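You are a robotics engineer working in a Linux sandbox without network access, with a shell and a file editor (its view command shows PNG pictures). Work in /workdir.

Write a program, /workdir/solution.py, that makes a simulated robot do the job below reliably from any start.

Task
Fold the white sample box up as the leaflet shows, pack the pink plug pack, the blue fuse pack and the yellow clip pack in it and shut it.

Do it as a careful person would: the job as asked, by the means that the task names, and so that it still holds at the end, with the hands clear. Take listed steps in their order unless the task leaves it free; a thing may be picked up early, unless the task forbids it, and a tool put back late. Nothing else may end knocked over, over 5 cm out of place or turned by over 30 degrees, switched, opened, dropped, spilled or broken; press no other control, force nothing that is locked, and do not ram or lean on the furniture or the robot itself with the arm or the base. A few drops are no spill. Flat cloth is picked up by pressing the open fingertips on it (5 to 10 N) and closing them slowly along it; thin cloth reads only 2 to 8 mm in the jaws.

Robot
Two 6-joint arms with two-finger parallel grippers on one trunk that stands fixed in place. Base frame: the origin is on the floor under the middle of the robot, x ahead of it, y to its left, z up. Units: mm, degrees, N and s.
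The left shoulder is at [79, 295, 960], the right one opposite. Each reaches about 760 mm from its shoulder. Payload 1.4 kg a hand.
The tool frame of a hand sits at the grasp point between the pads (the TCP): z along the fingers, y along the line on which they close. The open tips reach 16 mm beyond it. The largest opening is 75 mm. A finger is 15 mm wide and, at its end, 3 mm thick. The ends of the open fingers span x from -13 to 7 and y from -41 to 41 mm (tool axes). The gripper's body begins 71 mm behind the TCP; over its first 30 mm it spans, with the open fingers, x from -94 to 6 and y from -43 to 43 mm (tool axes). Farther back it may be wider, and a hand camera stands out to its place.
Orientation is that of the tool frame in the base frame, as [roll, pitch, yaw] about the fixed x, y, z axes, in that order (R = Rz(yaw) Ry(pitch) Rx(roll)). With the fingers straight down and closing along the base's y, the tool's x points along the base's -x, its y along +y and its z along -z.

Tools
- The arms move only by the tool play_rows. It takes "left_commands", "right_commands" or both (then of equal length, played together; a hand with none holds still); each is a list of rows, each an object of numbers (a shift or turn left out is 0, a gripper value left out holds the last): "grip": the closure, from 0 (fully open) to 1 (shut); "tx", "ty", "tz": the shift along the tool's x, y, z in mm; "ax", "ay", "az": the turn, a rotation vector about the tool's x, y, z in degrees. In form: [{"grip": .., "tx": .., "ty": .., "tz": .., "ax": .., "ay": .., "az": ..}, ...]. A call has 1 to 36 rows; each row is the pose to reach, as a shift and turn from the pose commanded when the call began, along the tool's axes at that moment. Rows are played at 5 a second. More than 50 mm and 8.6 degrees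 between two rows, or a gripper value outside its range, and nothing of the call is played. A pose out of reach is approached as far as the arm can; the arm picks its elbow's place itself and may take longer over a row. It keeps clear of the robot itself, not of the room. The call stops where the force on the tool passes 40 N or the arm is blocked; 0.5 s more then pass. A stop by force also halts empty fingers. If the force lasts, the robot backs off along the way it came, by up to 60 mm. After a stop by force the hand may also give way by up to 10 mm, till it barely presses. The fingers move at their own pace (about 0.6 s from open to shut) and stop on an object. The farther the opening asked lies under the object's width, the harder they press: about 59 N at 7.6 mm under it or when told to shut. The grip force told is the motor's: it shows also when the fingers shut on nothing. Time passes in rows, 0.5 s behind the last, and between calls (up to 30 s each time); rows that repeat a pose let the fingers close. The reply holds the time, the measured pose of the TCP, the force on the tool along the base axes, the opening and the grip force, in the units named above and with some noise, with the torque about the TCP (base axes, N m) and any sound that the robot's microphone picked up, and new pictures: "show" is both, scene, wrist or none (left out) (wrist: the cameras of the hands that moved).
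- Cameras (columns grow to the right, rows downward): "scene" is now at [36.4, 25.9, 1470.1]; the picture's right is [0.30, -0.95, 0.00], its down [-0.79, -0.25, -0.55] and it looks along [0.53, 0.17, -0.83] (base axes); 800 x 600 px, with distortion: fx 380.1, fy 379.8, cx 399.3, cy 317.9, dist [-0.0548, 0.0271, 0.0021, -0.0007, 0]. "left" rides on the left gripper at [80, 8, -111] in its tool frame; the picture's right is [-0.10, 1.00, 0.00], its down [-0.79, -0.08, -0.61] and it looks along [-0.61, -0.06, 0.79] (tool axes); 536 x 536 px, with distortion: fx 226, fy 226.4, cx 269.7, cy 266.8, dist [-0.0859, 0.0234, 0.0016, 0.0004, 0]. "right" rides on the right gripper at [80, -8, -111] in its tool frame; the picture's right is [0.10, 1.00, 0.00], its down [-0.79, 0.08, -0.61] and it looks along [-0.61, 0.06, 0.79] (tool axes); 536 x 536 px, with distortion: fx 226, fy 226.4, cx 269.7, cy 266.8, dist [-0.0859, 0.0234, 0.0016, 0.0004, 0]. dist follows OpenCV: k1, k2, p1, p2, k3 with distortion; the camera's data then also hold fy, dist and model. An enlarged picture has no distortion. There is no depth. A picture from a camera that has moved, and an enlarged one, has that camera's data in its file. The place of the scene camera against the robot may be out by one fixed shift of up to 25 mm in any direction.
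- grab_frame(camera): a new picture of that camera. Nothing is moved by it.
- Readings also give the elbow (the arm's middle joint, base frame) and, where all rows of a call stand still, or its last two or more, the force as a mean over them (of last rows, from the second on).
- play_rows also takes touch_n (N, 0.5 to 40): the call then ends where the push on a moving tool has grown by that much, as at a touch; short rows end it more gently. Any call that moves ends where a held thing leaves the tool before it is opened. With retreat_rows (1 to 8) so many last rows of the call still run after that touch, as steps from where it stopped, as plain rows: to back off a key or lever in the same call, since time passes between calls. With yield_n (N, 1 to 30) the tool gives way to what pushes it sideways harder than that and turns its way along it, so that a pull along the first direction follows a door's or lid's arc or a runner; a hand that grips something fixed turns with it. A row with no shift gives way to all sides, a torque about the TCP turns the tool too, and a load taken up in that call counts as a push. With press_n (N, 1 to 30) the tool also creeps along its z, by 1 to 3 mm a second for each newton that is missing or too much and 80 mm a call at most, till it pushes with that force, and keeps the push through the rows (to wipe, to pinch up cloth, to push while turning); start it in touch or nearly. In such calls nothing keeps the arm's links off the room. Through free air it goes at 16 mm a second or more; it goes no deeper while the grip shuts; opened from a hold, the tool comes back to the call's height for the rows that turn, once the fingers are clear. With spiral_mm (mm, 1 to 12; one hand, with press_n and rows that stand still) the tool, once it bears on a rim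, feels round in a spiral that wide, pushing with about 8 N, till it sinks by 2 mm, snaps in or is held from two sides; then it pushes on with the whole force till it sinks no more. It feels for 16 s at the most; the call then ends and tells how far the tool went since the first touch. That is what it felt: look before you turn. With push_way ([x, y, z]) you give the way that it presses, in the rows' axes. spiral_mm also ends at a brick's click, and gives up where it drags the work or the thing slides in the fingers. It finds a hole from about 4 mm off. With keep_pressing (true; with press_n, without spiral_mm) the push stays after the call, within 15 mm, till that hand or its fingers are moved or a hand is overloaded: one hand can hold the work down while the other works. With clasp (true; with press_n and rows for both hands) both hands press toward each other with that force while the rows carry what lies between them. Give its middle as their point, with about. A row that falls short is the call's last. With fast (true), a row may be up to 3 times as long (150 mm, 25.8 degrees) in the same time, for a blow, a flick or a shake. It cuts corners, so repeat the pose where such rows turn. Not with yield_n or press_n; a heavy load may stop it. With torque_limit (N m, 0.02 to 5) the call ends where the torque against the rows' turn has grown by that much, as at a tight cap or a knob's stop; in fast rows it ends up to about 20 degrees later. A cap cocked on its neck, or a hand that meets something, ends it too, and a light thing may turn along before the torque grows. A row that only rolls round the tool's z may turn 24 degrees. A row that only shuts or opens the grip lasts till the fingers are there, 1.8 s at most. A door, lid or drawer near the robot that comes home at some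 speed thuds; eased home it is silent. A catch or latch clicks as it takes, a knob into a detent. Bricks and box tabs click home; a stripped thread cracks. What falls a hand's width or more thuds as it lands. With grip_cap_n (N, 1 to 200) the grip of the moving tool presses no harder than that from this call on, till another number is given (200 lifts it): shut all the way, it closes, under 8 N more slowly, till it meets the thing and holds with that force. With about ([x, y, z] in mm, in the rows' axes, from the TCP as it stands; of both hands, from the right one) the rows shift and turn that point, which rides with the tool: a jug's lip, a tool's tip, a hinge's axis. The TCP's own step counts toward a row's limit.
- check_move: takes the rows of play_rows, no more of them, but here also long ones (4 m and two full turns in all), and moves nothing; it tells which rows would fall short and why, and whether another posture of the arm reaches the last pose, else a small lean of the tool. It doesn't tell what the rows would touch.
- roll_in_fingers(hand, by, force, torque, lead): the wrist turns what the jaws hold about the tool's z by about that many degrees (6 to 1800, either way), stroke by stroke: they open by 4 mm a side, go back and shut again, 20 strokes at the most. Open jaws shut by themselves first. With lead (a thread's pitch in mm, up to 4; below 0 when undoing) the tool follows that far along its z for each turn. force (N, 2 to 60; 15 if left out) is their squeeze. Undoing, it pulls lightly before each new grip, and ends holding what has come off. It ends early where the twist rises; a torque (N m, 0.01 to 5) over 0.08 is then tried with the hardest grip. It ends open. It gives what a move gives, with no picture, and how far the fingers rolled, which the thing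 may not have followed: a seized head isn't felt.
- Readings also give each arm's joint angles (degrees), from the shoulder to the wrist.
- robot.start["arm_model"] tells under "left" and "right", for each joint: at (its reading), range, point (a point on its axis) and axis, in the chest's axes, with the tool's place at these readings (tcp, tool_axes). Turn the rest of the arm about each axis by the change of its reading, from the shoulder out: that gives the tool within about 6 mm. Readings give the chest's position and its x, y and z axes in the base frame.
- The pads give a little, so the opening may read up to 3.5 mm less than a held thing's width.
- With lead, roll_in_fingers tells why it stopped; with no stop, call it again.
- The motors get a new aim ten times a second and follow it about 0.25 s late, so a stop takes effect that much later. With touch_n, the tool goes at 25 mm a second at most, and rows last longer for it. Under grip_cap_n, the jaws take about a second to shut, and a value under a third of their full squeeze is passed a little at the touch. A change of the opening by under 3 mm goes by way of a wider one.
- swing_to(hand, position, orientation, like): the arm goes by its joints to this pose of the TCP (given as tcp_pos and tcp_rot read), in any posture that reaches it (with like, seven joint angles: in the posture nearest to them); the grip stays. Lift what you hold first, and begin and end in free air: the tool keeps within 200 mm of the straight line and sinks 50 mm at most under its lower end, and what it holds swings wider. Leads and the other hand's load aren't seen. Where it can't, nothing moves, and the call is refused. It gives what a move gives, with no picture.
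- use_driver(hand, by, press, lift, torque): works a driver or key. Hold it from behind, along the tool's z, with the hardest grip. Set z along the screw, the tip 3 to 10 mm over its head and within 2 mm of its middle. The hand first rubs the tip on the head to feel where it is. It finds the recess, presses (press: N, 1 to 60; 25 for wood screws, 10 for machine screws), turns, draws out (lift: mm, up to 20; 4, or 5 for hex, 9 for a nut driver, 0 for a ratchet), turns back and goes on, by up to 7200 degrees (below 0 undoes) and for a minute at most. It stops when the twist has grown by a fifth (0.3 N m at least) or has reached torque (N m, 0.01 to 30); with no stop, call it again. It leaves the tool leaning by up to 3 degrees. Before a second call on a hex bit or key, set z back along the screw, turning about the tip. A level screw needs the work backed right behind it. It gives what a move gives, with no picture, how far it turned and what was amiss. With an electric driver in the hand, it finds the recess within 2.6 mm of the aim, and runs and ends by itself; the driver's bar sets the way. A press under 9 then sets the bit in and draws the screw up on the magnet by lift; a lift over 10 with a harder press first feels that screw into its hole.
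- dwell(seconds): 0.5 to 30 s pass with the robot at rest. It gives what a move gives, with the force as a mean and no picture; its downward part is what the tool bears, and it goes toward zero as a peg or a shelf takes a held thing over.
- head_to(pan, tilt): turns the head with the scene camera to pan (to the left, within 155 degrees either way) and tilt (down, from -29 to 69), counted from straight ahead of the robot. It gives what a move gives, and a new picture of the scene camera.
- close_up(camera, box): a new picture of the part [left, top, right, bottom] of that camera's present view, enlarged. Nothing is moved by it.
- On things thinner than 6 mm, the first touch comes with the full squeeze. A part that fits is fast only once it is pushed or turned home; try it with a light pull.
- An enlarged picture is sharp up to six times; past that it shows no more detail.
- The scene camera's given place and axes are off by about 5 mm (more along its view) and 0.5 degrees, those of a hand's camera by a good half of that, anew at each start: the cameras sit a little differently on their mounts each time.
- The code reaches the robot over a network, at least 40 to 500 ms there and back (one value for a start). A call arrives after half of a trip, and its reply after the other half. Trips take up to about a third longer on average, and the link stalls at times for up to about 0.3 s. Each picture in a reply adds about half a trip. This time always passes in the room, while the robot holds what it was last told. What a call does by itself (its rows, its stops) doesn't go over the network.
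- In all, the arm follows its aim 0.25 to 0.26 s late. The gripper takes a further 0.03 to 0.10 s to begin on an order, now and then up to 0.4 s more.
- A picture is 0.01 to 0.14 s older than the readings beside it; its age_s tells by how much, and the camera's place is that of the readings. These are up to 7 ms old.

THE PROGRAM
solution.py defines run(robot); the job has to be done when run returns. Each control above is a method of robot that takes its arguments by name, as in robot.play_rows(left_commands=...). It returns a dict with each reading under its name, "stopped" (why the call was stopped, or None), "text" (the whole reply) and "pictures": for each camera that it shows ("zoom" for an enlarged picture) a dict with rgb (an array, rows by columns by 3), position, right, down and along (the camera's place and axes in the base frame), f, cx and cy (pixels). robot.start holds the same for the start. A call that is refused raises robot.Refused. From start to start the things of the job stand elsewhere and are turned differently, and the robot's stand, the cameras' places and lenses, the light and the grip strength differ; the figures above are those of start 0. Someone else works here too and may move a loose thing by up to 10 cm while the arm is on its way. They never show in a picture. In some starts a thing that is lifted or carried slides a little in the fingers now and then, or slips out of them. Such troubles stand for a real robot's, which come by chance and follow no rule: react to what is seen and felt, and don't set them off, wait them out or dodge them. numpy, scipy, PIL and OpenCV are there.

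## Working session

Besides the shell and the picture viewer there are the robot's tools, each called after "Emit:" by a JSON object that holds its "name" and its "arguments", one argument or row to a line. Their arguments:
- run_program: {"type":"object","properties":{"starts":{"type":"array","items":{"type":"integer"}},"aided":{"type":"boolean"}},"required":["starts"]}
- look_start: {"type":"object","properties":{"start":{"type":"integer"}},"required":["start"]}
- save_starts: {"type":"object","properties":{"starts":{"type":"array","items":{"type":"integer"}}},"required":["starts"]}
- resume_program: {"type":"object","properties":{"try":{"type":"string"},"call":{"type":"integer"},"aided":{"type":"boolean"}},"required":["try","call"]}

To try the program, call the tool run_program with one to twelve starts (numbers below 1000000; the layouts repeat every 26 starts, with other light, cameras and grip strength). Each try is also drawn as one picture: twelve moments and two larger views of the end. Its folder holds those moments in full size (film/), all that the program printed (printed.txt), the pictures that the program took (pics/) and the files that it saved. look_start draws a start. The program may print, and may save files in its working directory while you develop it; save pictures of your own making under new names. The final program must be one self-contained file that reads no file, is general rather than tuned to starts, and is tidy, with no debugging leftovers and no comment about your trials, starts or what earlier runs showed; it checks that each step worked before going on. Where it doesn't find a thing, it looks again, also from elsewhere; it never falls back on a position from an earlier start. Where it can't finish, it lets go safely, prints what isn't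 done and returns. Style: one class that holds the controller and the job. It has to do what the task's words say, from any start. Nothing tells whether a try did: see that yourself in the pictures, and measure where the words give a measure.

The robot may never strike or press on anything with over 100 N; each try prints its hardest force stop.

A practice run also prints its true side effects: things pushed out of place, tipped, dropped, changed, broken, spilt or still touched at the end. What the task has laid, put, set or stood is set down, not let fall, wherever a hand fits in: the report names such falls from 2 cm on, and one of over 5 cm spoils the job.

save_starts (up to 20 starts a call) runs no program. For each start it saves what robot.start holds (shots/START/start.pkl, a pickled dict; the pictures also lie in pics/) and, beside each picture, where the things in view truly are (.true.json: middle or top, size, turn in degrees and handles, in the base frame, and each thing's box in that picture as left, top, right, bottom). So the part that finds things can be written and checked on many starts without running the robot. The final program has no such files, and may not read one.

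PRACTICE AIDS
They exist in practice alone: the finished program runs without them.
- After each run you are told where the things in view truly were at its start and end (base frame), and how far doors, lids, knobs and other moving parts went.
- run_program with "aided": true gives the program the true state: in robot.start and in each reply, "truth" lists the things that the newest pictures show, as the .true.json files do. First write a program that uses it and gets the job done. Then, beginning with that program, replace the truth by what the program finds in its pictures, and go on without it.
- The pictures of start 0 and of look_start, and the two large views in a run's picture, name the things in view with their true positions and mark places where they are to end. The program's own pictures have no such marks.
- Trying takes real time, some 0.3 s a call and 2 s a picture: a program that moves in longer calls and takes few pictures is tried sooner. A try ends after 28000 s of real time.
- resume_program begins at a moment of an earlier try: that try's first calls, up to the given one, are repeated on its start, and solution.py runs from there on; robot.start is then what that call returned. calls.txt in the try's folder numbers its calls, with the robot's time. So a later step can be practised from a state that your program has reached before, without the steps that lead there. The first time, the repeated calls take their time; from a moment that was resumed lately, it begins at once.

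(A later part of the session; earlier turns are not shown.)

```bash
cd /workdir && cat src/15_room.py src/25_look.py
```

```text
    # ---------------------------------------------------------------- keeping clear

    @staticmethod
    def finger_balls(opening):
        """Balls (x, y, z, radius in the tool frame) that fill the two fingers."""
        balls = []
        for back in (1.4, 5, 10, 16, 23, 31, 40, 50, 61, 74):
            radius = np.interp(back, (0, 28, 55, 75), (1.35, 3.3, 8.5, 12))
            edge = np.interp(back, (0, 61, 72), (-6, -66, -92))
            for x in np.linspace(7 - radius, edge + radius, 3 + int(back / 14)):
                balls += [(x, s * (opening / 2 + radius), 16 - back, radius) for s in (-1, 1)]
        return np.array(balls)

    def bulk(self, hand, tools, opening):
        """Centres and radii of balls that fill a hand and its forearm, for tool poses in the box frame."""
        balls = [(x, y, -86, 17) for x in (-79, -56, -32, -9) for y in (-28, 0, 28)]
        balls += [(-44, 0, -115, 31), (-44, 0, -140, 31), (-44, 0, -166, 36), (88, 9 if hand == "left" else -9, -122, 20)]
        balls = np.vstack([self.finger_balls(opening), balls, [(x, 0, -128, 11) for x in range(-5, 70, 17)]])
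        centres = moved_by(tools, balls[:, :3])
        q = np.radians(self.inverse(hand, inv(self.arm_base[hand]) @ self.box @ tools))[..., None, :]
        upper, fore, wrist = q[..., 1], q[..., 1] + q[..., 2] - np.radians(ELBOW_BEND), q[..., 1:4].sum(-1)
        along, down, out, radii = np.array([(1, 1, 45, 36), (1, 0.5, 35, 32), (1, 0, 0, 46), (0.8, 0, 0, 46), (0.6, 0, 0, 48),
                                            (0.4, 0, 0, 52), (0.2, 0, 0, 60), (0, 0, 0, 70)]).T
        reach = (SHOULDER_OUT + UPPER_ARM * np.sin(upper) + along * FOREARM * np.sin(fore)
                 + down * WRIST_LINK * np.sin(wrist) - out * np.cos(wrist))
        up = (UPPER_ARM * np.cos(upper) + along * FOREARM * np.cos(fore)
              + down * WRIST_LINK * np.cos(wrist) + out * np.sin(wrist))
        arm = self.shoulder[hand] + np.stack([reach * np.cos(q[..., 0]), reach * np.sin(q[..., 0]), up], -1)
        return np.concatenate([centres, apply(inv(self.box) @ self.arm_base[hand], arm)], -2), np.r_[balls[:, 3], radii]

    @staticmethod
    def gap(one, other):
        """The least distance between two sets of balls; the first may hold many poses."""
        (a, ra), (b, rb) = one, other
        squares = (a ** 2).sum(-1)[..., None] + (b ** 2).sum(-1) - 2 * a @ b.T
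        return (np.sqrt(np.maximum(squares, 0)) - rb - ra[:, None]).min((-1, -2))

    def panel_pose(self, name, angles=None):
        """What takes a panel from the flat blank to its place in the box frame."""
        parent, point, axis, _ = PANELS[name]
        if parent is None:
            return pose()
        crease = pose([*point, CARD / 2], turn("z", np.degrees(np.arctan2(axis[1], axis[0]))))
        angle = {**self.angle, **(angles or {})}[name]
        return self.panel_pose(parent, angles) @ crease @ pose(rotation=turn("x", angle)) @ inv(crease)

    def box_points(self):
        """Points along the edges of all panels, in the box frame."""
        return np.vstack([apply(self.panel_pose(n), self.rim_points(tuple(p[3]), 8.0)[0]) for n, p in PANELS.items()])

    def pack_gap(self, points, names=PACKS):
        """How far points of the box frame are from the nearest of some packs."""
        gaps = [norm(np.maximum(abs(apply(inv(place) @ self.box, points)) - size / 2, 0), axis=-1)
                for name, (place, size) in self.packs.items() if name in names]
        return np.min(gaps + [np.full(points.shape[:-1], np.inf)], 0)

    def card_gap(self, bulk, names=PANELS, angles=None):
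        """The least distance from a hand's balls to some panels."""
        gaps = []
        for name in names:
            local = apply(inv(self.panel_pose(name, angles)), bulk[0])
            gaps.append(np.hypot(np.maximum(outside(PANELS[name][3], local), 0), local[..., 2] - CARD / 2) - CARD / 2 - bulk[1])
        return np.min(gaps, (0, -1))

    def world_gap(self, bulk):
        """The least distance from a hand's balls to the robot's trunk and to what stands around the box."""
        centres, radii = apply(self.box, bulk[0]), bulk[1]
        base = apply(self.table, centres)
        trunk = np.hypot(np.maximum(base[..., 0] - TRUNK_FRONT, 0), np.maximum(base[..., 2] - TRUNK_TOP, 0))
        clutter = np.interp(norm(centres[..., :2], axis=-1), (150, 160, 290, 300), (0, 20, 20, 65))
        above = np.where(radii > 10, centres[..., 2] - clutter, np.inf)
        behind = -apply(inv(self.leaflet @ pose(rotation=turn("y", LEAFLET_LEAN))), centres)[..., 0]
        return (np.min([trunk, above, behind], 0) - radii).min(-1)

    def other_gap(self, hand, bulk):
        """The least distance from a hand's balls to the other hand, as it stands and as it is aimed."""
        hand = other(hand)
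        return np.min([self.gap(bulk, self.bulk(hand, inv(self.box) @ tool, self.opening[hand]))
                       for tool in (self.where(hand), self.aim(hand))], 0)

    def reach_room(self, hand, tools):
        """How much room the joints have at poses in the box frame, weighed like a distance."""
        joints = self.joints_for(hand, self.box @ tools)
        rooms, bend = 3 * np.minimum(joints - JOINT_LOW, JOINT_HIGH - joints), np.radians(joints[..., 2] - ELBOW_BEND)
        rooms[..., 2] = (UPPER_ARM + FOREARM) / 8 * bend * abs(bend) - 10
        return rooms.min(-1)

    def hand_room(self, hand, tools, opening):
        """How much room a hand has at some poses, in its joints and among what stands around."""
        return np.minimum(self.reach_room(hand, tools) - 3, self.world_gap(self.bulk(hand, tools, opening)))

    def travel(self, hand, goal, opening, within=2.5):
        """Go up, over the box and the other hand, and down to a pose in the box frame."""
        if self.holder == hand:
            self.let_up(hand)
        if hand in self.unsure or norm((self.aim(hand) - self.where(hand))[:3, 3]) > 12:
            self.regain(hand)
        start, frame = inv(self.box) @ self.aim(hand), inv(self.box) @ self.arm_base[hand]
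        parked = self.inverse(hand, PARKED[hand]) + self.joint_error[hand]
        ways, height = [], max(self.box_points()[:, 2].max(), 20) + 55
        for detour in (0.0, 0.3, 0.6, 1.0):
            ends = [pose([0, 0, max(0, height - p[2, 3])]) @ p for p in (start, goal)]
            a, b = self.within_range(self.inverse(hand, inv(frame) @ ends), 2)
            t = np.linspace(0, 1, 2 + int((abs(a - b).max() + detour * abs(a - parked).max()) / 14))[:, None]
            way = frame @ self.forward(hand, a + (b - a) * t + 4 * t * (1 - t) * detour * (parked - (a + b) / 2))
            bulk = self.bulk(hand, way, max(opening, self.opening[hand]))
            gaps = np.min([self.world_gap(bulk), self.other_gap(hand, bulk) - 10, self.card_gap(bulk)], 0)
            ways.append((min(gaps.min(), gaps[0] - 2, gaps[-1] - 2, 15), -detour, list(way)))
        way = max(ways, key=lambda w: w[:2])[2] + [goal]
        self.push(hand, way, 40.0, [self.opening[hand]] + [opening] * (len(way) - 1))
        self.settle(hand, within)

    def park(self, hand):
        if norm(self.command[hand][:3, 3] - PARKED[hand][:3, 3]) > 30:
            self.travel(hand, inv(self.box) @ self.true_pose(hand, PARKED[hand]), self.opening[hand], np.inf)

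    def clear_hands(self):
        """Let go of whatever is gripped and park both hands, the holding one last."""
        for hand in sorted(HANDS, key=lambda h: h == self.holder):
            width = self.reading[hand + "_gripper_width"]
            if width > self.opening[hand] + 2:
                self.move(hand, [], opening=min(width + 16, FULL_OPENING), rest=3)
            self.park(hand)

    # ---------------------------------------------------------------- seeing the box as it is folded

    @staticmethod
    @cache
    def slab(name):
        """The planes that bound a panel, and which of them are white: all but the cut edges."""
        planes = np.insert(borders(PANELS[name][3]), 2, 0, 1)
        creases = [(*p[1], 0, 1) for n, p in PANELS.items() if name in (n, p[0])]
        white = abs(planes @ np.transpose(creases)).min(1) < 0.1
        return np.vstack([planes, (0, 0, 1, -CARD), (0, 0, -1, 0)]), np.r_[white, True, True]

    def shade(self, eye, points, frames):
        """What the rays from an eye through some points meet first: cut edge, background, steep or level face."""
        rays, nearest, shades = points - eye, np.full(len(points), np.inf), np.full(len(points), BACKGROUND)
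        for name, frame in frames.items():
            planes, white = self.slab(name)
            planes = planes @ inv(frame)
            rate = planes[:, :3] @ rays.T + 1e-9
            far = -(planes @ [*eye, 1])[:, None] / rate
            enter = np.where(rate < 0, far, -np.inf)
            hit = enter.max(0) < np.minimum(np.where(rate > 0, far, np.inf).min(0), nearest)
            kinds = np.where(white, np.where(planes[:, 2] > 0.75, LEVEL, STEEP), CUT)
            nearest[hit], shades[hit] = enter.max(0)[hit], kinds[enter[:, hit].argmax(0)]
        return shades

    def box_edges(self, view, span, angles=None, names=PANELS):
        """Pairs of points in the box frame, some pixels to the light and to the dark side of the edges in view."""
        picture, camera = view
        eye, pairs = apply(inv(self.box), camera[:3, 3]), []
        frames = {n: self.panel_pose(n, angles) for n in PANELS}
        for name, height in product(names, (0, CARD)):
            points, normals = self.rim_points(tuple(PANELS[name][3]), 2.5 + span / 2)
            points, along = apply(frames[name], points + [0, 0, height]), np.cross([0, 0, 1], normals) @ frames[name][:3, :3].T
            across = unit(np.cross(along, points - eye)) * norm(points - eye, axis=1)[:, None] * span / picture["f"]
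            pairs.append(np.stack([points + across, points - across], 1))
        pairs = np.vstack(pairs)
        pixels = self.project(picture, camera, apply(self.box, pairs[:, 0]))
        seen = ((pixels > 0) & (pixels < picture["rgb"].shape[1::-1])).all(1) & ~self.behind_own_hand(picture, pixels)
        pairs = pairs[seen]
        close = 0.52 * pairs + 0.48 * pairs[:, ::-1]
        steps = self.shade(eye, np.reshape([pairs, close], (-1, 3)), frames).reshape(2, -1, 2) @ [1, -1]
        return np.vstack([pairs[steps.min(0) > 1], pairs[steps.max(0) < -1, ::-1]])

    @staticmethod
    def balanced(picture):
        """A picture's colours, with the white card at 1."""
        rgb = np.asarray(picture["rgb"], np.float32)
        return rgb / rgb[rgb.min(2) >= np.percentile(rgb.min(2), 94)].mean(0)

    def agreement(self, view, span, pairs):
        """From -1 to 1, how clearly a picture is light at the first and dark at the second point of each pair."""
        picture, camera = view
        if span not in picture:
            colours = self.balanced(picture)
            grey = np.maximum(1.8 * colours.min(2) - 0.8 * colours.max(2), 0)
            picture[span] = np.log(cv2.GaussianBlur(grey, (0, 0), 0.2 + span / 3) + 0.3)
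        levels = self.sample(picture[span], self.project(picture, inv(self.box) @ camera, pairs))
        return np.tanh((levels[..., 0] - levels[..., 1]) / 0.4)

    def fit_box(self, view, reach, names=PANELS, spans=(8, 4, 2, 1.5, 1.5)):
        """The shift of the box on the table, within some reach, that suits a picture best, and how well it suits."""
        best, step = np.zeros(3), min(reach, 6.0)
        for span in spans:
            pairs = self.box_edges(view, span, names=names)[::1 + int(reach / 40)]
            if len(pairs) < 10:
                return pose(), 0.0
            places = step * np.arange(-int(reach / step), int(reach / step) + 1)
            tries = best + [[(x, y, a) for x, y in product(places, places)] for a in places[abs(places) < 100]]
            shifts = pose(tries * [1, 1, 0], turn("z", 0.4 * tries[..., 2]))
            scores = np.array([self.agreement(view, span, moved_by(s[:, None], pairs)).mean(1) for s in shifts])
            k = np.unravel_index((scores - 0.015 * np.log1p(norm(tries, axis=-1))).argmax(), scores.shape)
            best, reach, step = tries[k], step, step / 2.2
        return shifts[k], scores[k]

    def fit_angle(self, views, name, low, high):
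        """Set a panel to the angle between two that suits some pictures best."""
        for span, step in ((2.5, 3.0), (1.5, 0.75)):
            angles = np.arange(low, high + 0.1, step)
            scores = [sum((self.agreement(v, span, self.box_edges(v, span, {name: a})) - 0.25).sum() for v in views)
                      for a in angles]
            self.angle[name] = angles[np.argmax(scores - 0.02 * abs(angles - self.angle[name]))]
            low, high = self.angle[name] - 3, self.angle[name] + 3

    @staticmethod
    def rides_on(name, panels):
        return name is not None and (name in panels or BoxJob.rides_on(PANELS[name][0], panels))

    def spot_box(self, camera, names):
        """An enlarged view of the box and how far the box seems shifted in it; None if it isn't seen."""
        for margin, reach in ((15, 24), (130, 132)):
            around = [apply(self.box, self.box_points()) + (x, y, 0) for x in (-margin, margin) for y in (-margin, margin)]
            view = self.enlarge(np.vstack(around), camera)
            shift, score = self.fit_box(view, reach, names)
            if score > 0.5:
                return view, shift
        return None

    def read_angles(self, views, panels):
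        """See how far a panel is folded, and others that may have given a little."""
        for name in panels[1:]:
            self.fit_angle(views, name, self.angle[name] - 21, self.angle[name] + 21)
        self.fit_angle(views, panels[0], -6, 126)
        for name in panels[::-1] * (len(panels) > 1):
            self.fit_angle(views, name, self.angle[name] - 6, self.angle[name] + 6)

    def look(self, *panels):
        """Park the hands, and see where the box is and, from two sides, how far some of its panels are folded."""
        self.clear_hands()
        steady = [n for n in PANELS if not self.rides_on(n, panels)]
        ahead = self.spot_box("scene", steady)
        if ahead is None:
            raise Stuck("the box was lost from sight")
        self.box = self.box @ ahead[1]
        if panels:
            views, aside = [ahead[0]], self.spot_box(HANDS[PANELS[panels[0]][1][1] < 0], steady)
            if aside:
                (picture, camera), shift = aside
                views.append((picture, self.box @ inv(self.box @ shift) @ camera))
            self.read_angles(views, panels)

    def approach(self, hand, goal, opening):
        """Travel to a pose at the box, and make sure that nobody has moved the box meanwhile."""
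        self.travel(hand, goal, opening)
        shift, score = self.fit_box(self.hand_view(hand), 3, spans=(3, 2, 1.5))
        if score < 0.5 or apart(goal, shift @ goal) > 6:
            before = self.box
            self.look()
            if apart(before, self.box) > 3:
                raise Astray("the box has moved")
            self.travel(hand, goal, opening)

    def repeat(self, act, panels, done, tries, failure):
        """Act and look at some panels till a step is done."""
        setbacks = 0
        for _ in range(tries):
            if done():
                return
            self.setbacks, before = setbacks, dict(self.angle)
            try:
                act()
            except (Astray, self.robot.Refused) as why:
                print("Trying again:", why)
            self.look(*panels)
            setbacks += not panels or self.angle[panels[0]] < before[panels[0]] + 6
        if failure and not done():
            raise Stuck(failure)

    def whims(self, count):
        """Numbers to add to the merits of some plans, so that another plan is chosen after a setback."""
        return np.random.default_rng(self.setbacks).uniform(0, 5 * self.setbacks, count)
```

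```bash
cd /workdir && cat src/20_see.py
```

```text
    # ---------------------------------------------------------------- the cameras

    @staticmethod
    def camera_pose(picture):
        axes = np.array([picture["right"], picture["down"], picture["along"]], float).T
        return pose(picture["position"], Rotation.from_matrix(axes).as_matrix())

    @staticmethod
    def project(picture, camera, points):
        local = (np.asarray(points, float) - camera[:3, 3]) @ camera[:3, :3]
        depth = np.maximum(local[..., 2], 0.35 * norm(local, axis=-1))
        x, y = local[..., 0] / depth, local[..., 1] / depth
        if picture.get("dist") is not None:
            k1, k2, p1, p2, k3 = picture["dist"]
            r2 = x * x + y * y
            k = 1 + r2 * (k1 + r2 * (k2 + r2 * k3))
            x, y = x * k + 2 * p1 * x * y + p2 * (r2 + 2 * x * x), y * k + p1 * (r2 + 2 * y * y) + 2 * p2 * x * y
        return np.stack([picture["f"] * x + picture["cx"], picture.get("fy", picture["f"]) * y + picture["cy"]], -1)

    @staticmethod
    def whiteness(picture, blur):
        return cv2.GaussianBlur(np.asarray(picture["rgb"]).min(2).astype(np.float32), (0, 0), blur)

    @staticmethod
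    def sample(image, pixels):
        return map_coordinates(image, [pixels[..., 1], pixels[..., 0]], order=1, mode="nearest")

    def top_view(self, picture, camera, image, xs, ys, height):
        """The image as seen from straight above on a level plane: rows along y, columns along x."""
        x, y = np.meshgrid(xs, ys)
        pixels = self.project(picture, camera, np.stack([x, y, np.full(x.shape, height)], -1)).astype(np.float32)
        return cv2.remap(image, pixels[..., 0], pixels[..., 1], cv2.INTER_LINEAR)

    def camera_place(self, camera, picture):
        """Where the camera that took a picture truly is in the table frame."""
        if camera == "scene":
            return self.scene_base @ self.camera_pose(picture)
        read = self.camera_pose(picture) @ inv(self.mount[camera])
        return self.true_pose(camera, read) @ self.mount[camera] @ from_step(self.mount_error[camera])

    def enlarge(self, points, camera="scene"):
        """An enlarged picture that holds these points of the table frame, and its camera in that frame."""
        whole = self.lens[camera]
        place = self.camera_place(camera, whole) if camera == "scene" else self.where(camera) @ self.mount[camera]
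        pixels, size = self.project(whole, place, points), np.array(whole["rgb"].shape[1::-1])
        half = size * np.clip((np.ptp(pixels, axis=0) / size).max() * 0.55, 1 / 12, 0.5)
        middle = np.clip((pixels.min(0) + pixels.max(0)) / 2, half, size - half)
        reply = self.robot.close_up(camera=camera, box=[int(v) for v in (*(middle - half), *(middle + half))])
        return reply["pictures"]["zoom"], self.camera_place(camera, reply["pictures"]["zoom"])

    def hand_view(self, hand):
        """A picture of a hand's camera, and that camera in the table frame."""
        picture = {**self.robot.grab_frame(camera=hand)["pictures"][hand], "on hand": True}
        return picture, self.camera_place(hand, picture)

    # ---------------------------------------------------------------- finding the flat blank

    @staticmethod
    def blank_mask(xs, ys, yaw=0.0):
        """Which cells of a grid the flat blank covers."""
        mask = np.zeros((len(ys), len(xs)), np.uint8)
        for _, _, _, outline in PANELS.values():
            corners = (np.array(outline) @ turn("z", yaw)[:2, :2].T - [xs[0], ys[0]]) / (xs[1] - xs[0])
            cv2.fillPoly(mask, [np.round(corners * 16).astype(np.int32)], 1, shift=4)
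        return mask

    @staticmethod
    @cache
    def rim_points(outline, spacing):
        """Points along an outline, and their outward normals."""
        corners = np.pad(outline, ((0, 0), (0, 1)))
        points, normals = [], []
        for a, b in zip(corners, np.roll(corners, -1, 0)):
            count = int(norm(b - a) / spacing)
            points += [a + (b - a) * (k + 0.5) / count for k in range(count)]
            normals += [np.cross(unit(b - a), [0, 0, 1])] * count
        return np.array(points), np.array(normals)

    def blank_edges(self):
        """The cut edges of the flat blank."""
        grid = np.arange(-300, 300, 0.5)
        mask = self.blank_mask(grid, grid)
        points, normals = map(np.vstack, zip(*[self.rim_points(tuple(p[3]), 4.0) for p in PANELS.values()]))
        beyond = np.round((points + 1.5 * normals + 300) * 2).astype(int)
        cut = mask[beyond[:, 1], beyond[:, 0]] == 0
        return map(np.vstack, zip((points[cut], normals[cut]), *[self.rim_points(tuple(slot), 4.0) for slot in SLOTS]))

    def search_blank(self, picture):
        """The blank's rough pose in the base frame, and how well its shape matches there."""
        camera, image = self.camera_pose(picture), self.whiteness(picture, 1.0)
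        xs, ys, grid = np.arange(0, 1000, 6.0), np.arange(-700, 800, 6.0), np.arange(-282, 283, 6.0)
        heights = np.arange(600, 901, 30.0)
        views = [self.top_view(picture, camera, image, xs, ys, z) for z in heights]
        best = (0.0, None)
        for yaw in range(-60, 61, 4):
            inside = self.blank_mask(grid, grid, yaw)
            around = cv2.dilate(inside, np.ones((7, 7), np.uint8)) - inside
            rim = inside - cv2.erode(inside, np.ones((7, 7), np.uint8))
            kernel = (inside / inside.sum() + rim / rim.sum() - 2 * around / around.sum()).astype(np.float32) / 2
            for z, view in zip(heights, views):
                _, score, _, (col, row) = cv2.minMaxLoc(cv2.filter2D(view, -1, kernel, borderType=cv2.BORDER_REPLICATE))
                if score > best[0]:
                    best = (score, pose([xs[col], ys[row], z - CARD], turn("z", yaw)))
        return best

    def fit_blank(self, picture, camera, slack):
        """The camera's pose against the flat blank, from a guess; also the share of its edges that were found."""
        points, normals = self.blank_edges()
        size = np.array(picture["rgb"].shape[1::-1])

        def outline(guess, every=1):
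            at, out = points[::every].copy(), normals[::every]
            at[:, 2] = np.where(((guess[:3, 3] - at) * out).sum(1) > 0, 0.0, CARD)
            pixels = self.project(picture, guess, at)
            along = unit(self.project(picture, guess, at + np.cross([0, 0, 0.5], out)) - pixels)
            seen = ((pixels > 6) & (pixels < size - 6)).all(1) & ~self.behind_own_hand(picture, pixels)
            return at[seen], pixels[seen], along[seen, ::-1] * [-1, 1]

        def contrast(guess):
            _, pixels, out = outline(guess, 3)
            return np.clip(self.sample(soft, pixels - 5 * out) - self.sample(soft, pixels + 5 * out), -20, 80).sum()

        soft, sharp = self.whiteness(picture, 3.0), self.whiteness(picture, 0.7)
        tries = np.linspace(-slack, slack, 13)
        camera = max((camera @ from_step([0, 0, 0, x, y, z]) for x in tries for y in tries for z in (-3, 0, 3)),
                     key=contrast)
        for reach in (14, 10, 6, 3, 3):
            at, pixels, out = outline(camera)
            offsets = np.arange(-reach, reach + 0.01, 0.25)
            line = pixels[:, None] + out[:, None] * offsets[:, None]
            fall = self.sample(sharp, line - out[:, None]) - self.sample(sharp, line + out[:, None])
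            pick = (fall * np.exp(-(offsets / max(1.7 * reach, 12)) ** 2)).argmax(1)
            found = (fall.max(1) > 15) & (pick > 0) & (pick < len(offsets) - 1)
            if found.sum() < 40:
                return camera, 0.0
            edge = line[found, pick[found]]
            fit = least_squares(lambda s: ((self.project(picture, camera @ from_step(s), at[found]) - edge)
                                           * out[found]).sum(1), np.zeros(6), loss="cauchy", f_scale=reach / 6)
            camera = camera @ from_step(fit.x)
        return camera, (abs(fit.fun) < 1.5).sum() / len(at)

    @staticmethod
    def behind_own_hand(picture, pixels):
        """Which pixels of a hand's camera its own gripper may cover."""
        x, y = abs(pixels[..., 0] - picture["cx"]) / picture["f"], (pixels[..., 1] - picture["cy"]) / picture["f"]
        return (y > -0.19) & (x < 0.52 + y) & picture.get("on hand", False)

    def find_blank(self):
        """Find the flat blank with the scene camera and lay the table frame on it."""
        for pan, tilt in ((8, 58), (35, 58), (-25, 58), (8, 42)):
            self.reading = self.robot.head_to(pan=pan, tilt=tilt)
            self.lens["scene"] = self.reading["pictures"]["scene"]
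            score, guess = self.search_blank(self.lens["scene"])
            if score < 15:
                continue
            self.scene_base = inv(guess)
            picture, camera = self.enlarge([(x, y, 0) for x in (-125, 125) for y in (-165, 260)])
            camera, share = self.fit_blank(picture, camera, 1.2)
            if share > 0.6:
                self.scene_base = camera @ inv(self.camera_pose(picture))
                seen = inv(self.scene_base)
                self.table = pose(seen[:3, 3], turn("z", np.degrees(np.arctan2(seen[1, 0], seen[0, 0]))))
                self.arm_base = {h: inv(self.table) for h in HANDS}
                return
        raise Stuck("the flat box was not found")

    def find_leaflet(self):
        """Find the foot of the leaflet that leans behind the blank: a straight edge with white beyond it."""
        picture, ways = self.lens["scene"], turn("z", np.arange(-48, 49, 1.5))
        lines = np.array([pose(rotation=way) @ pose([(self.box_points() @ way)[:, 0].max() + gap, 0, 0])
                          for way in ways for gap in range(0, 120, 3)])
        points = moved_by(lines[:, None], [[(x, y, 0) for y in range(-150, 101, 10)] for x in (-4, 4)])
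        levels = self.sample(self.whiteness(picture, 1.0), self.project(picture, self.camera_place("scene", picture), points))
        self.leaflet = lines[np.clip(levels[:, 1] - levels[:, 0], -20, 60).mean(1).argmax()]

    def survey_table(self):
        """Note where the table surely is free: the leaflet stands square on it, and the blank and the packs lie on it."""
        lying = np.vstack([self.box_points()] + [place[:3, 3] for place, _ in self.packs.values()])
        square = apply(inv(self.leaflet), lying)
        (near, right, _), left = square.min(0), square[:, 1].max()
        self.ground = np.vstack([lying, apply(self.leaflet, [(x, y, 0) for x in (near + 15, -18) for y in (right, left - 30)])])

    # ---------------------------------------------------------------- learning where the hands truly are

    def sight_fingertips(self, hand):
        """Note the rays from a hand's camera to its open fingertips, seen against the white card."""
        half = self.reading[hand + "_gripper_width"] / 2 + 1.4
        tips = np.array([[6.5, -half, 15.5], [6.5, half, 15.5]])
        middle = self.project(self.lens[hand], self.mount[hand], tips).mean(0)
        reply = self.robot.close_up(camera=hand, box=[int(v) for v in (*(middle - 85), *(middle + 85))])
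        picture = reply["pictures"]["zoom"]
        image, rays = self.whiteness(picture, 0.7), []
        for u, v in self.project(picture, self.mount[hand], tips):
            cols, rows = np.arange(u - 40, u + 40, 0.25), np.arange(v - 40, v + 50, 0.25)
            patch = self.sample(image, np.stack(np.meshgrid(cols, rows), -1))
            dark, light = np.percentile(patch, (3, 70))
            _, labels, stats, _ = cv2.connectedComponentsWithStats((patch < (dark + light) / 2).astype(np.uint8))
            finger = 1 + stats[1:, cv2.CC_STAT_AREA].argmax()
            top = stats[finger, cv2.CC_STAT_TOP]
            across = cols[labels[min(top + 32, len(rows) - 1)] == finger]
            if top == 0 or light - dark < 40 or not 32 <= len(across) <= 100:
                return False
            rays.append([(across.mean() - picture["cx"]) / picture["f"], (rows[top] - picture["cy"]) / picture["f"]])
        self.tip_rays[hand] = tips, np.array(rays)
        return True

    def fit_arm(self, hand):
        """Fit the errors of an arm's joints, base and camera mount to all its sightings of the blank."""
        reads, cameras = map(np.array, zip(*self.sightings[hand]))
        joints = self.inverse(hand, reads)
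        usual = np.array([0.7, 0.7, 1, 4, 4, 4, 20, 20, 20, 0.6, 0.6, 1.2, 2.5, 2.5, 2.5, 0.3, 0.3, 0.3])
        shoulder = pose(self.shoulder[hand])

        def misfit(scaled):
            errors = scaled * usual
            self.joint_error[hand], self.mount_error[hand] = errors[:6], errors[12:]
            self.arm_base[hand] = inv(self.table) @ shoulder @ from_step(errors[6:12]) @ inv(shoulder)
            tool_in_camera = inv(self.mount[hand] @ from_step(errors[12:]))
            tools = self.arm_base[hand] @ self.forward(hand, joints + errors[:6])
            parts = [(to_step(inv(tools) @ cameras @ tool_in_camera) / [1, 1, 1, 0.3, 0.3, 0.3]).ravel(), scaled]
            if hand in self.tip_rays:
                tips = apply(tool_in_camera, self.tip_rays[hand][0])
                parts.append((tips[:, :2] / tips[:, 2:] - self.tip_rays[hand][1]).ravel() / 0.001)
            return np.concatenate(parts)

        return misfit(least_squares(misfit, np.zeros(18), loss="soft_l1", f_scale=3.0).x)

    def sighting_poses(self, hand):
        """Poses over the flat blank, the first one high and all unlike each other, from which much of it is seen."""
        out = -apply(inv(self.table @ self.box), self.shoulder[hand])
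        *place, spin, lean, side = np.random.default_rng(0).uniform(
            (-90, -120, 40, -100, 0, -25), (70, 150, 65, 100, 42, 25), (700, 6)).T
        rotations = turn("z", np.degrees(np.arctan2(out[1], out[0]))) @ turn("y", -lean) @ turn("x", side) @ turn("z", spin)
        tools = placed(np.transpose(place), rotations @ DOWN, (0, 0, TIP))
        raised = pose([0, 0, 60]) @ tools
        room = np.min([self.reach_room(hand, tools), self.reach_room(hand, raised),
                       self.world_gap(self.bulk(hand, tools, FULL_OPENING)) - 15], 0)
        lens, (points, _) = {**self.lens[hand], "on hand": True}, self.blank_edges()
        pixels = np.array([self.project(lens, tool @ self.mount[hand], points) for tool in tools])
        seen = (((pixels > 20) & (pixels < len(lens["rgb"]) - 20)).all(-1) & ~self.behind_own_hand(lens, pixels)).mean(1)
        good = np.flatnonzero(room > 12)
        good = good[np.argsort(-seen[good])][:max(8, (seen[good] > 0.45).sum())]
        joints, chosen = self.joints_for(hand, self.box @ tools[good]), [0]
        for _ in range(6):
            chosen.append(norm(joints[:, None] - joints[chosen], axis=-1).min(1).argmax())
        return [raised[good[0]], *tools[good[chosen[1:]]]]

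    def calibrate(self, hand):
        """Sight the flat blank from several poses of a hand, to learn how far its readings are off."""
        self.sightings[hand], self.sighted_at[hand] = [], self.box
        for tool in self.sighting_poses(hand):
            self.travel(hand, pose([0, 0, 40 * (not self.sightings[hand] and tool[2, 3] < 100)]) @ tool, FULL_OPENING, np.inf)
            picture, camera = self.hand_view(hand)
            camera, share = self.fit_blank(picture, inv(self.box) @ camera, 8 / (1 + len(self.sightings[hand])))
            if share < 0.6:
                continue
            self.sightings[hand].append((self.camera_pose(picture) @ inv(self.mount[hand]), self.box @ camera))
            rays = apply(camera @ inv(self.mount[hand]), [(12, y, TIP) for y in (-46, 46)]) - camera[:3, 3]
            behind = camera[:3, 3] - rays * camera[2, 3] / rays[:, 2:]
            if hand not in self.tip_rays and np.min([outside(p[3], behind) for p in PANELS.values()], 0).max() < 1:
                self.sight_fingertips(hand)
            self.fit_arm(hand)

    def calibrated(self, hand):
        return len(self.sightings[hand]) >= 5 and apart(self.sighted_at[hand], self.box) < 2.5
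```

```bash
cd /workdir && cat src/30_hold.py src/35_shift.py src/40_fold.py
```

```text
    # ---------------------------------------------------------------- holding the box down

    @staticmethod
    def merged(*bulks):
        """One set of balls out of several, each of which may hold many poses."""
        return (np.vstack([c.reshape(-1, 3) for c, _ in bulks]),
                np.concatenate([np.broadcast_to(r, c.shape[:-1]).ravel() for c, r in bulks]))

    def raised(self, angles=None):
        """The panels that do not lie flat."""
        return [n for n in PANELS if self.panel_pose(n, angles)[2, 2] < 0.99]

    def plan_hold(self, hand, spots, force, work, stages):
        """The best pose in which shut fingers press on one of some spots, and how much room it has.

        It keeps clear of the balls that the working hand sweeps, and of the panels at each of some stages.
        """
        spot, way, lean, spin = (a.ravel() for a in np.meshgrid(
            range(len(spots)), np.arange(0, 360, 15), np.arange(10, 59, 8), np.arange(0, 360, 30)))
        rotations = turn("z", way) @ turn("y", lean) @ turn("z", spin) @ DOWN
        corners = np.c_[np.clip(-40 * rotations[:, 2, :2], (-6, -2.7), (7, 2.7)), np.full(len(spot), TIP)]
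        tools = placed(np.array([[*s, CARD] for s in spots])[spot], rotations, corners)
        aims = self.pushing(hand, tools, [0, 0, -force])
        room = np.minimum(self.reach_room(hand, tools), self.reach_room(hand, aims) + 12)
        cost = 0.12 * lean + 1.0 * spot + self.whims(len(spot))
        best = (-np.inf, -np.inf, None)
        for k in np.argsort(cost - np.minimum(room, 25)):
            if min(room[k], 25) - cost[k] <= best[0]:
                break
            bulk = self.bulk(hand, tools[k], 0)
            least = min(25, room[k], self.world_gap(bulk) + 5, self.gap(bulk, work) - 12)
            if least - cost[k] > best[0]:
                least = min(least, self.gap(self.bulk(hand, aims[k], 0), work) - 10,
                            *(self.card_gap(bulk, self.raised(s), s) + 15 for s in stages if self.raised(s)))
            if least - cost[k] > best[0]:
                best = (least - cost[k], least, tools[k])
        return best[1:]

    def hold_for(self, strokes, spots, force, stages):
        """Choose one of some strokes, and press the box down with the other hand, clear of it.

        A stroke is its merit, its hand, and that hand's poses, aims and openings.
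        """
        best, tried = (-np.inf, None, None), []
        for stroke in strokes:
            merit, hand, tools, aims, openings = stroke[:5]
            if merit <= best[0] or len(tried) == 8:
                break
            if any(h == hand and norm(to_step(inv(t) @ tools[0])[3:]) < 35 for h, t in tried):
                continue
            tried.append((hand, tools[0]))
            some = np.linspace(0, len(tools) - 1, 5).round().astype(int)
            work = self.merged(*[self.bulk(hand, np.array([tools[k], aims[k], pose([0, 0, 45]) @ tools[k]]), openings[k])
                                 for k in some])
            room, hold = self.plan_hold(other(hand), spots, force, work, stages)
            if room > 5 and merit + min(room - 18, 0) > best[0]:
                best = (merit + min(room - 18, 0), stroke[1:], hold)
        _, stroke, hold = best
        if stroke is None:
            raise Astray("there is no room for both hands at the box")
        holder = other(stroke[0])
        self.approach(holder, pose([0, 0, 14]) @ hold, 0)
        self.move(holder, [pose([0, 0, -4]) @ hold, self.pushing(holder, hold, [0, 0, -force])], 10.0)
        self.holder = holder
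        return stroke

    def let_up(self, hand):
        """Take the load off the holding hand and lift it a little."""
        tool, self.holder = inv(self.box) @ self.where(hand), None
        self.move(hand, [tool, pose([0, 0, 18]) @ tool], 14.0)

    # ---------------------------------------------------------------- bringing the box within reach

    def ground_room(self, points):
        """How much room a fingertip has at points of the box frame: beside the packs, and where the table surely is."""
        on_table = 2 * (12 - outside(self.ground, apply(self.box, points)))
        return np.minimum(np.where(points[..., 2] > 0, np.inf, on_table), self.pack_gap(points) - 9)

    def step_room(self, step, shifts):
        """How much room the hands would have for a step after each of some shifts of the box."""
        if step in PINCHES:
            width, places = PINCHES[step]
            rows = [(-2, FULL_OPENING, 0, PINCH_PUSH, PINCH_PULL, 0), (26, 30, 0, PINCH_PUSH, PINCH_PULL, 0)]
            return np.max([self.pinch_room((hand, shifts @ self.crease_frame(step, along), flip, tilt), 70 - width, rows)[1].min(-1)
                           for hand, along, flip, tilt in product(HANDS, places[-2:], (1, -1), TILTS)], 0)
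        if step.endswith(" ear"):
            courses = self.ear_courses(step)[1]
            best = courses[np.argsort(-self.ear_room(step, courses))[:4]]
            return np.max([self.ear_room(step, shifts[:, None] @ course) for course in best], 0) - 2
        strokes, spots = STRADDLES[step]
        rooms = [np.max([self.straddle_room((hand, shifts @ self.crease_frame(panel), flip, tilt), rows) - 0.2 * abs(tilt)
                         for tilt in range(-32, 33, 8)], 0) for (hand, panel, flip), rows in strokes]
        return np.min(rooms + [self.ground_room(moved_by(shifts, spots)).min(-1)], 0)

    def shift_costs(self, shifts):
        """What speaks against each of some shifts of the box; the first of them is none.

        The box may hang over the table's edge, and nudge a pack that surely stays on the table.
        """
        stages = np.stack([shifts, from_step(to_step(shifts) / 2)])
        edges = moved_by(self.box @ stages, self.box_points()[::2])
        toward_robot = self.ground - 300 * self.leaflet[:3, 0]
        within = 6 - outside(np.vstack([self.ground, toward_robot]), edges).max((0, 2))
        before_trunk = apply(self.table, edges)[..., 0].min((0, 2)) - TRUNK_FRONT
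        borne = -25 - outside(self.ground, moved_by(self.box @ shifts, [(0, -30, 0), (0, 75, 0)])).max(1)
        room = np.min([within, before_trunk, borne], 0)
        steps = abs(to_step(shifts))
        costs = np.where(room < min(room[0], 0), np.inf, 0.04 * norm(steps[:, :2], axis=1) + 0.1 * steps[:, 5])
        for name, (place, _) in self.packs.items():
            nudged = self.pack_gap(apply(inv(self.box), edges), [name]).min((0, 2))
            stays = outside(self.ground, (self.box @ shifts @ inv(self.box) @ place)[:, :3, 3]) < -3
            costs += np.where(nudged < min(4, max(nudged[0], 0.1)), np.where(stays, 9, np.inf), 0)
        return np.r_[0, costs[1:]]

    def best_shift(self, steps):
        """The least shift of the box that makes room for a step and, if it can, for those that follow."""
        x, y, yaw = (np.r_[0, a.ravel()] for a in np.meshgrid(range(-132, 73, 12), range(-120, 76, 15), range(-36, 37, 6)))
        shifts = pose(np.c_[x, y, 0 * x], turn("z", yaw))
        costs = self.shift_costs(shifts)
        shifts, costs = shifts[costs < np.inf], costs[costs < np.inf]
        first, *later = (self.step_room(step, shifts) for step in steps)
        merits = np.minimum(first, 10) + 3 * np.minimum(first, 5) + 0.4 * sum(np.clip(room, -15, 8) for room in later)
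        return shifts[(merits - costs).argmax()]

    def take_side(self, side, shift):
        """Grip a side from above, so that the hand can go through a shift; the hand and its pose."""
        wall, sign, plans = self.panel_pose(side), np.sign(PANELS[side][1][0]), []
        for hand, y, flip, tilt in product(HANDS, (0, 20, -20), (1, -1), TILTS):
            grasp = placed(apply(wall, (101 * sign, y, CARD / 2)), turn("y", sign * (90 - self.angle[side]))
                           @ turn("x", tilt) @ turn("z", 90 * flip) @ DOWN, (0, 0, 8))
            ends = np.array([grasp @ pose([0, 0, -35]), grasp, shift @ grasp])
            room = min(self.reach_room(hand, ends).min(), self.world_gap(self.bulk(hand, ends, 30)).min(), 20)
            plans.append((room - 0.2 * abs(tilt) - 0.1 * abs(y) + 3 * (hand == "left"), hand, grasp))
        _, hand, grasp = max(plans, key=lambda p: p[0])
        self.approach(hand, grasp @ pose([0, 0, -35]), 34)
        self.push(hand, [grasp], 10.0)
        self.push(hand, [], opening=0, rest=4, grip_cap_n=30)
        return hand, grasp

    def slide_box(self, shift):
        """Take the box by its near side and slide it over the table."""
        if apart(shift, pose()) > 1:
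            hand, grasp = self.take_side("near side", shift)
            self.push(hand, [pose([0, 0, 2]) @ shift @ grasp], 6.0, rest=1)
            self.box = self.box @ shift
            self.settle(hand, 4)
            self.push(hand, [grasp] * 4 + [grasp @ pose([0, 0, -50])], 15.0, 34)

    def make_room(self, *steps):
        """Slide the box, if need be, to where the hands have room for the first of some steps."""
        self.repeat(lambda: self.slide_box(self.best_shift(steps)), ["near side"],
                    lambda: self.step_room(steps[0], pose()[None])[0] > 0, 3, None)

    # ---------------------------------------------------------------- folding a panel with one hand

    @staticmethod
    def crease_frame(panel, along=0.0):
        """A frame on the table under a panel's crease, with x toward its free edge."""
        _, point, axis, _ = PANELS[panel]
        return pose([*point, 0], turn("z", np.degrees(np.arctan2(axis[0], -axis[1])))) @ pose([0, along, 0])

    def pinch_poses(self, way, inset, rows, most=MOST_GIVE):
        """Poses and aims of a hand whose inner fingertip stands on the card, inset from a crease.

        A row holds the inward roll, the opening, the tip's height over the card, the push down, the pull inward
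        and the share of the push that the outer fingertip bears.
        """
        hand, crease, flip, tilt = way
        roll, opening, height, down, inward, share = np.array(rows, float).T
        upright, zero = turn("x", tilt) @ turn("z", 90 * flip) @ DOWN, 0 * roll
        inner = np.c_[zero + np.clip(-40 * upright[2, 0], -6, 7), flip * opening / 2, zero + TIP]
        lift = CARD + height + 2 * np.sin(np.radians(np.maximum(roll, 0)))
        tools = crease[..., None, :, :] @ placed(np.c_[zero - inset, zero, lift], turn("y", -roll) @ upright, inner)
        forces = np.c_[-inward, zero, -down] @ inv(crease[..., :3, :3])
        return tools, self.pushing(hand, tools, forces, inner - np.outer(share * flip * opening, [0, 1, 0]), most)

    def pinch_room(self, way, inset, rows):
        """The poses of a pinch, and how much room the arm has at each."""
        tools, aims = self.pinch_poses(way, inset, rows, PASSING_GIVE)
        outer_tip = self.ground_room(moved_by(way[1], [(FULL_OPENING - inset + 2, 0, 0)]))
        return tools, np.minimum(np.minimum(self.reach_room(way[0], tools) - 3, self.reach_room(way[0], aims)), outer_tip)

    def pinch_strength(self, way, inset):
        """The share of a pinch's usual forces that the soft arm can bring up."""
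        tools, aims = self.pinch_poses(way, inset, [(0, FULL_OPENING, 0, PINCH_PUSH, PINCH_PULL, 0)], np.inf)
        return min(1.0, 0.85 * PASSING_GIVE / norm((aims - tools)[0, :3, 3]))

    @staticmethod
    def pinched_angle(width, inset, roll, opening):
        """How far a panel is bent when the outer finger bears on it."""
        beyond = opening - inset * np.cos(np.radians(roll)) - CARD / 2
        if beyond > 0:
            return roll + np.degrees(np.arccos(min(beyond / width, 1)))
        return roll + 90 + np.degrees(np.arctan2(-beyond, inset * np.sin(np.radians(roll)) + CARD))

    def plan_pinch(self, panel, inset, openings):
        """How far a pinch can roll, and the hand, place, way round and tilt that suit it best."""
        rolls, ears_count = np.arange(-2, 31, 4), panel != "rim" and self.angle["far back ear"] > 45
        others = [n for n in self.raised() if (ears_count if "ear" in n else not self.rides_on(n, [panel]))]
        rows = [(r, openings[int(r > 10)], 0, PINCH_PUSH, PINCH_PULL, 0) for r in rolls]
        best = (-np.inf, 0, None)
        choices = list(product(TILTS, HANDS, enumerate(PINCHES[panel][1]), (1, -1)))
        for (tilt, hand, (rank, along), flip), whim in zip(choices, self.whims(len(choices))):
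            way = hand, self.crease_frame(panel, along), flip, tilt
            heading = (inv(self.box @ way[1]) @ self.where(hand))[1, 0]
            bonus = whim + 3 * (hand == "left") - flip * heading - 0.7 * rank - 0.25 * abs(tilt - 22 * flip * (panel == "rim"))
            if 35 + bonus <= best[0]:
                continue
            tools, room = self.pinch_room(way, inset, rows)
            if room[0] > 0:
                bulk = self.bulk(hand, tools, openings[1])
                room = np.min([room, self.world_gap(bulk) - 3] + [self.card_gap(bulk, [n]) - 3 for n in others], 0)
            top = rolls[np.cumprod(room > 0) > 0].max(initial=-99)
            score = min(top, 30) + min(room[0], 20) / 4 + bonus + 20 * (self.pinch_strength(way, inset) - 1)
            if score > best[0]:
                best = (score, top, way)
        return best[1:]

    def pinch(self, panel, goal, seconds):
        """Stand one fingertip beside a crease, take the panel's edge with the other, and roll and close the hand.

        The edge slides up the pad, and lets the jaws close, only once the panel stands steeply between them.
        """
        width, bent = PINCHES[panel][0], max(self.bent(panel), 0)
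        rise = np.sin(np.radians(bent))
        edge = width * np.cos(np.radians(bent)) + CARD / 2 * rise
        inset = min(FULL_OPENING - 5 - edge, width + 6)
        span, wide, push = inset + edge, FULL_OPENING, np.interp(bent, (20, 50), (PINCH_PUSH, 17))
        top, way = self.plan_pinch(panel, inset, (span, span - 10 - 40 * rise))
        if top < 14:
            raise Astray("the box's %s is out of reach" % panel)

        def aims_for(rows, most=MOST_GIVE):
            return list(self.pinch_poses(way, inset, rows, most)[1])

        steep = np.degrees(np.arcsin(min(rise + inset / width * np.sin(np.radians(top)), 1)))
        jammed = inset * np.cos(np.radians(top)) + width * np.cos(np.radians(steep))
        shut = max((w for w in range(4, 66) if self.pinched_angle(width, inset, top, w) >= goal), default=4)
        hand, shut = way[0], max(shut, (jammed - 9) * (steep < 32))
        likely = np.interp(steep, (35, 62), (max(jammed, shut), shut))
        above, *landing = self.pinch_poses(way, inset - 4.5, [(-2.3, wide, z, 0, 0, 0) for z in (12 + width * rise, 4, 0, -4, -9)])[0]
        self.approach(hand, above, wide)
        self.push(hand, landing + aims_for([(-2.3, wide, 0, 0.8 * push, 2, 0.35)]), 12.0)

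        rolls, pull = np.linspace(3, top, 2 + int(top / 8)), np.interp(bent, (15, 30), (PINCH_PULL, 0.6 * PINCH_PULL))
        rows = [(-2.3, span, 0, push, pull * t, 0.45 - 0.3 * t) for t in (0.4, 0.6, 0.7, 0.8, 0.9, 1)]
        rows += [(r, max(span - r * (0.3 + 0.8 * rise), likely), 0, push, np.interp(r, (10, 25), (pull, 4)), -0.1) for r in rolls]
        aims = aims_for(rows, np.r_[[MOST_GIVE] * 5, np.interp([0, *rolls], (10, 25), (PASSING_GIVE, 125))][:, None])
        aims += aims_for([(top, max(likely, shut + 8), 0, push, 2, 0)] * 6)
        grip = PINCH_GRIP * self.pinch_strength(way, inset)
        release = aims_for([(top, w, 0, down, 0, 0) for w, down in (((likely + wide) / 2, 16), (wide, 14), (wide, 12), (wide, 8), (wide, 0))])
        if steep > 66:
            self.push(hand, aims + aims_for([(top, shut, 0, 14, 2, 0)], 70), 40.0, shut, grip_cap_n=grip)
            self.wait(seconds)
            self.push(hand, release, 40.0, wide)
        else:
            aims += aims[-1:] * (MOST_ROWS - len(self.rows_for(hand, aims + release, 40.0, 0)[0]))
            self.push(hand, aims + release, 40.0, [shut] * len(aims) + [wide] * len(release), grip_cap_n=grip)
        self.push(hand, aims_for([(top - 8, wide, 15, 0, 0, 0), (0, wide, 65, 0, 0, 0)]))

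    def bent(self, panel):
        """How far a panel is bent; the narrow rim counts with the inner wall."""
        return self.angle[panel] + (panel == "rim") * self.angle["inner"]

    def bend(self, panel, goal, seconds, enough, *later):
        """Bend a panel toward one angle, for some seconds, till it springs back no farther than to another."""
        def act():
            if self.angle["near side"] >= 45:
                self.make_room(panel, *later)
            self.pinch(panel, goal, seconds)

        self.repeat(act, ["inner" if panel == "rim" else panel], lambda: self.bent(panel) >= enough, 8,
                    "the box's %s would not fold up" % panel)
```

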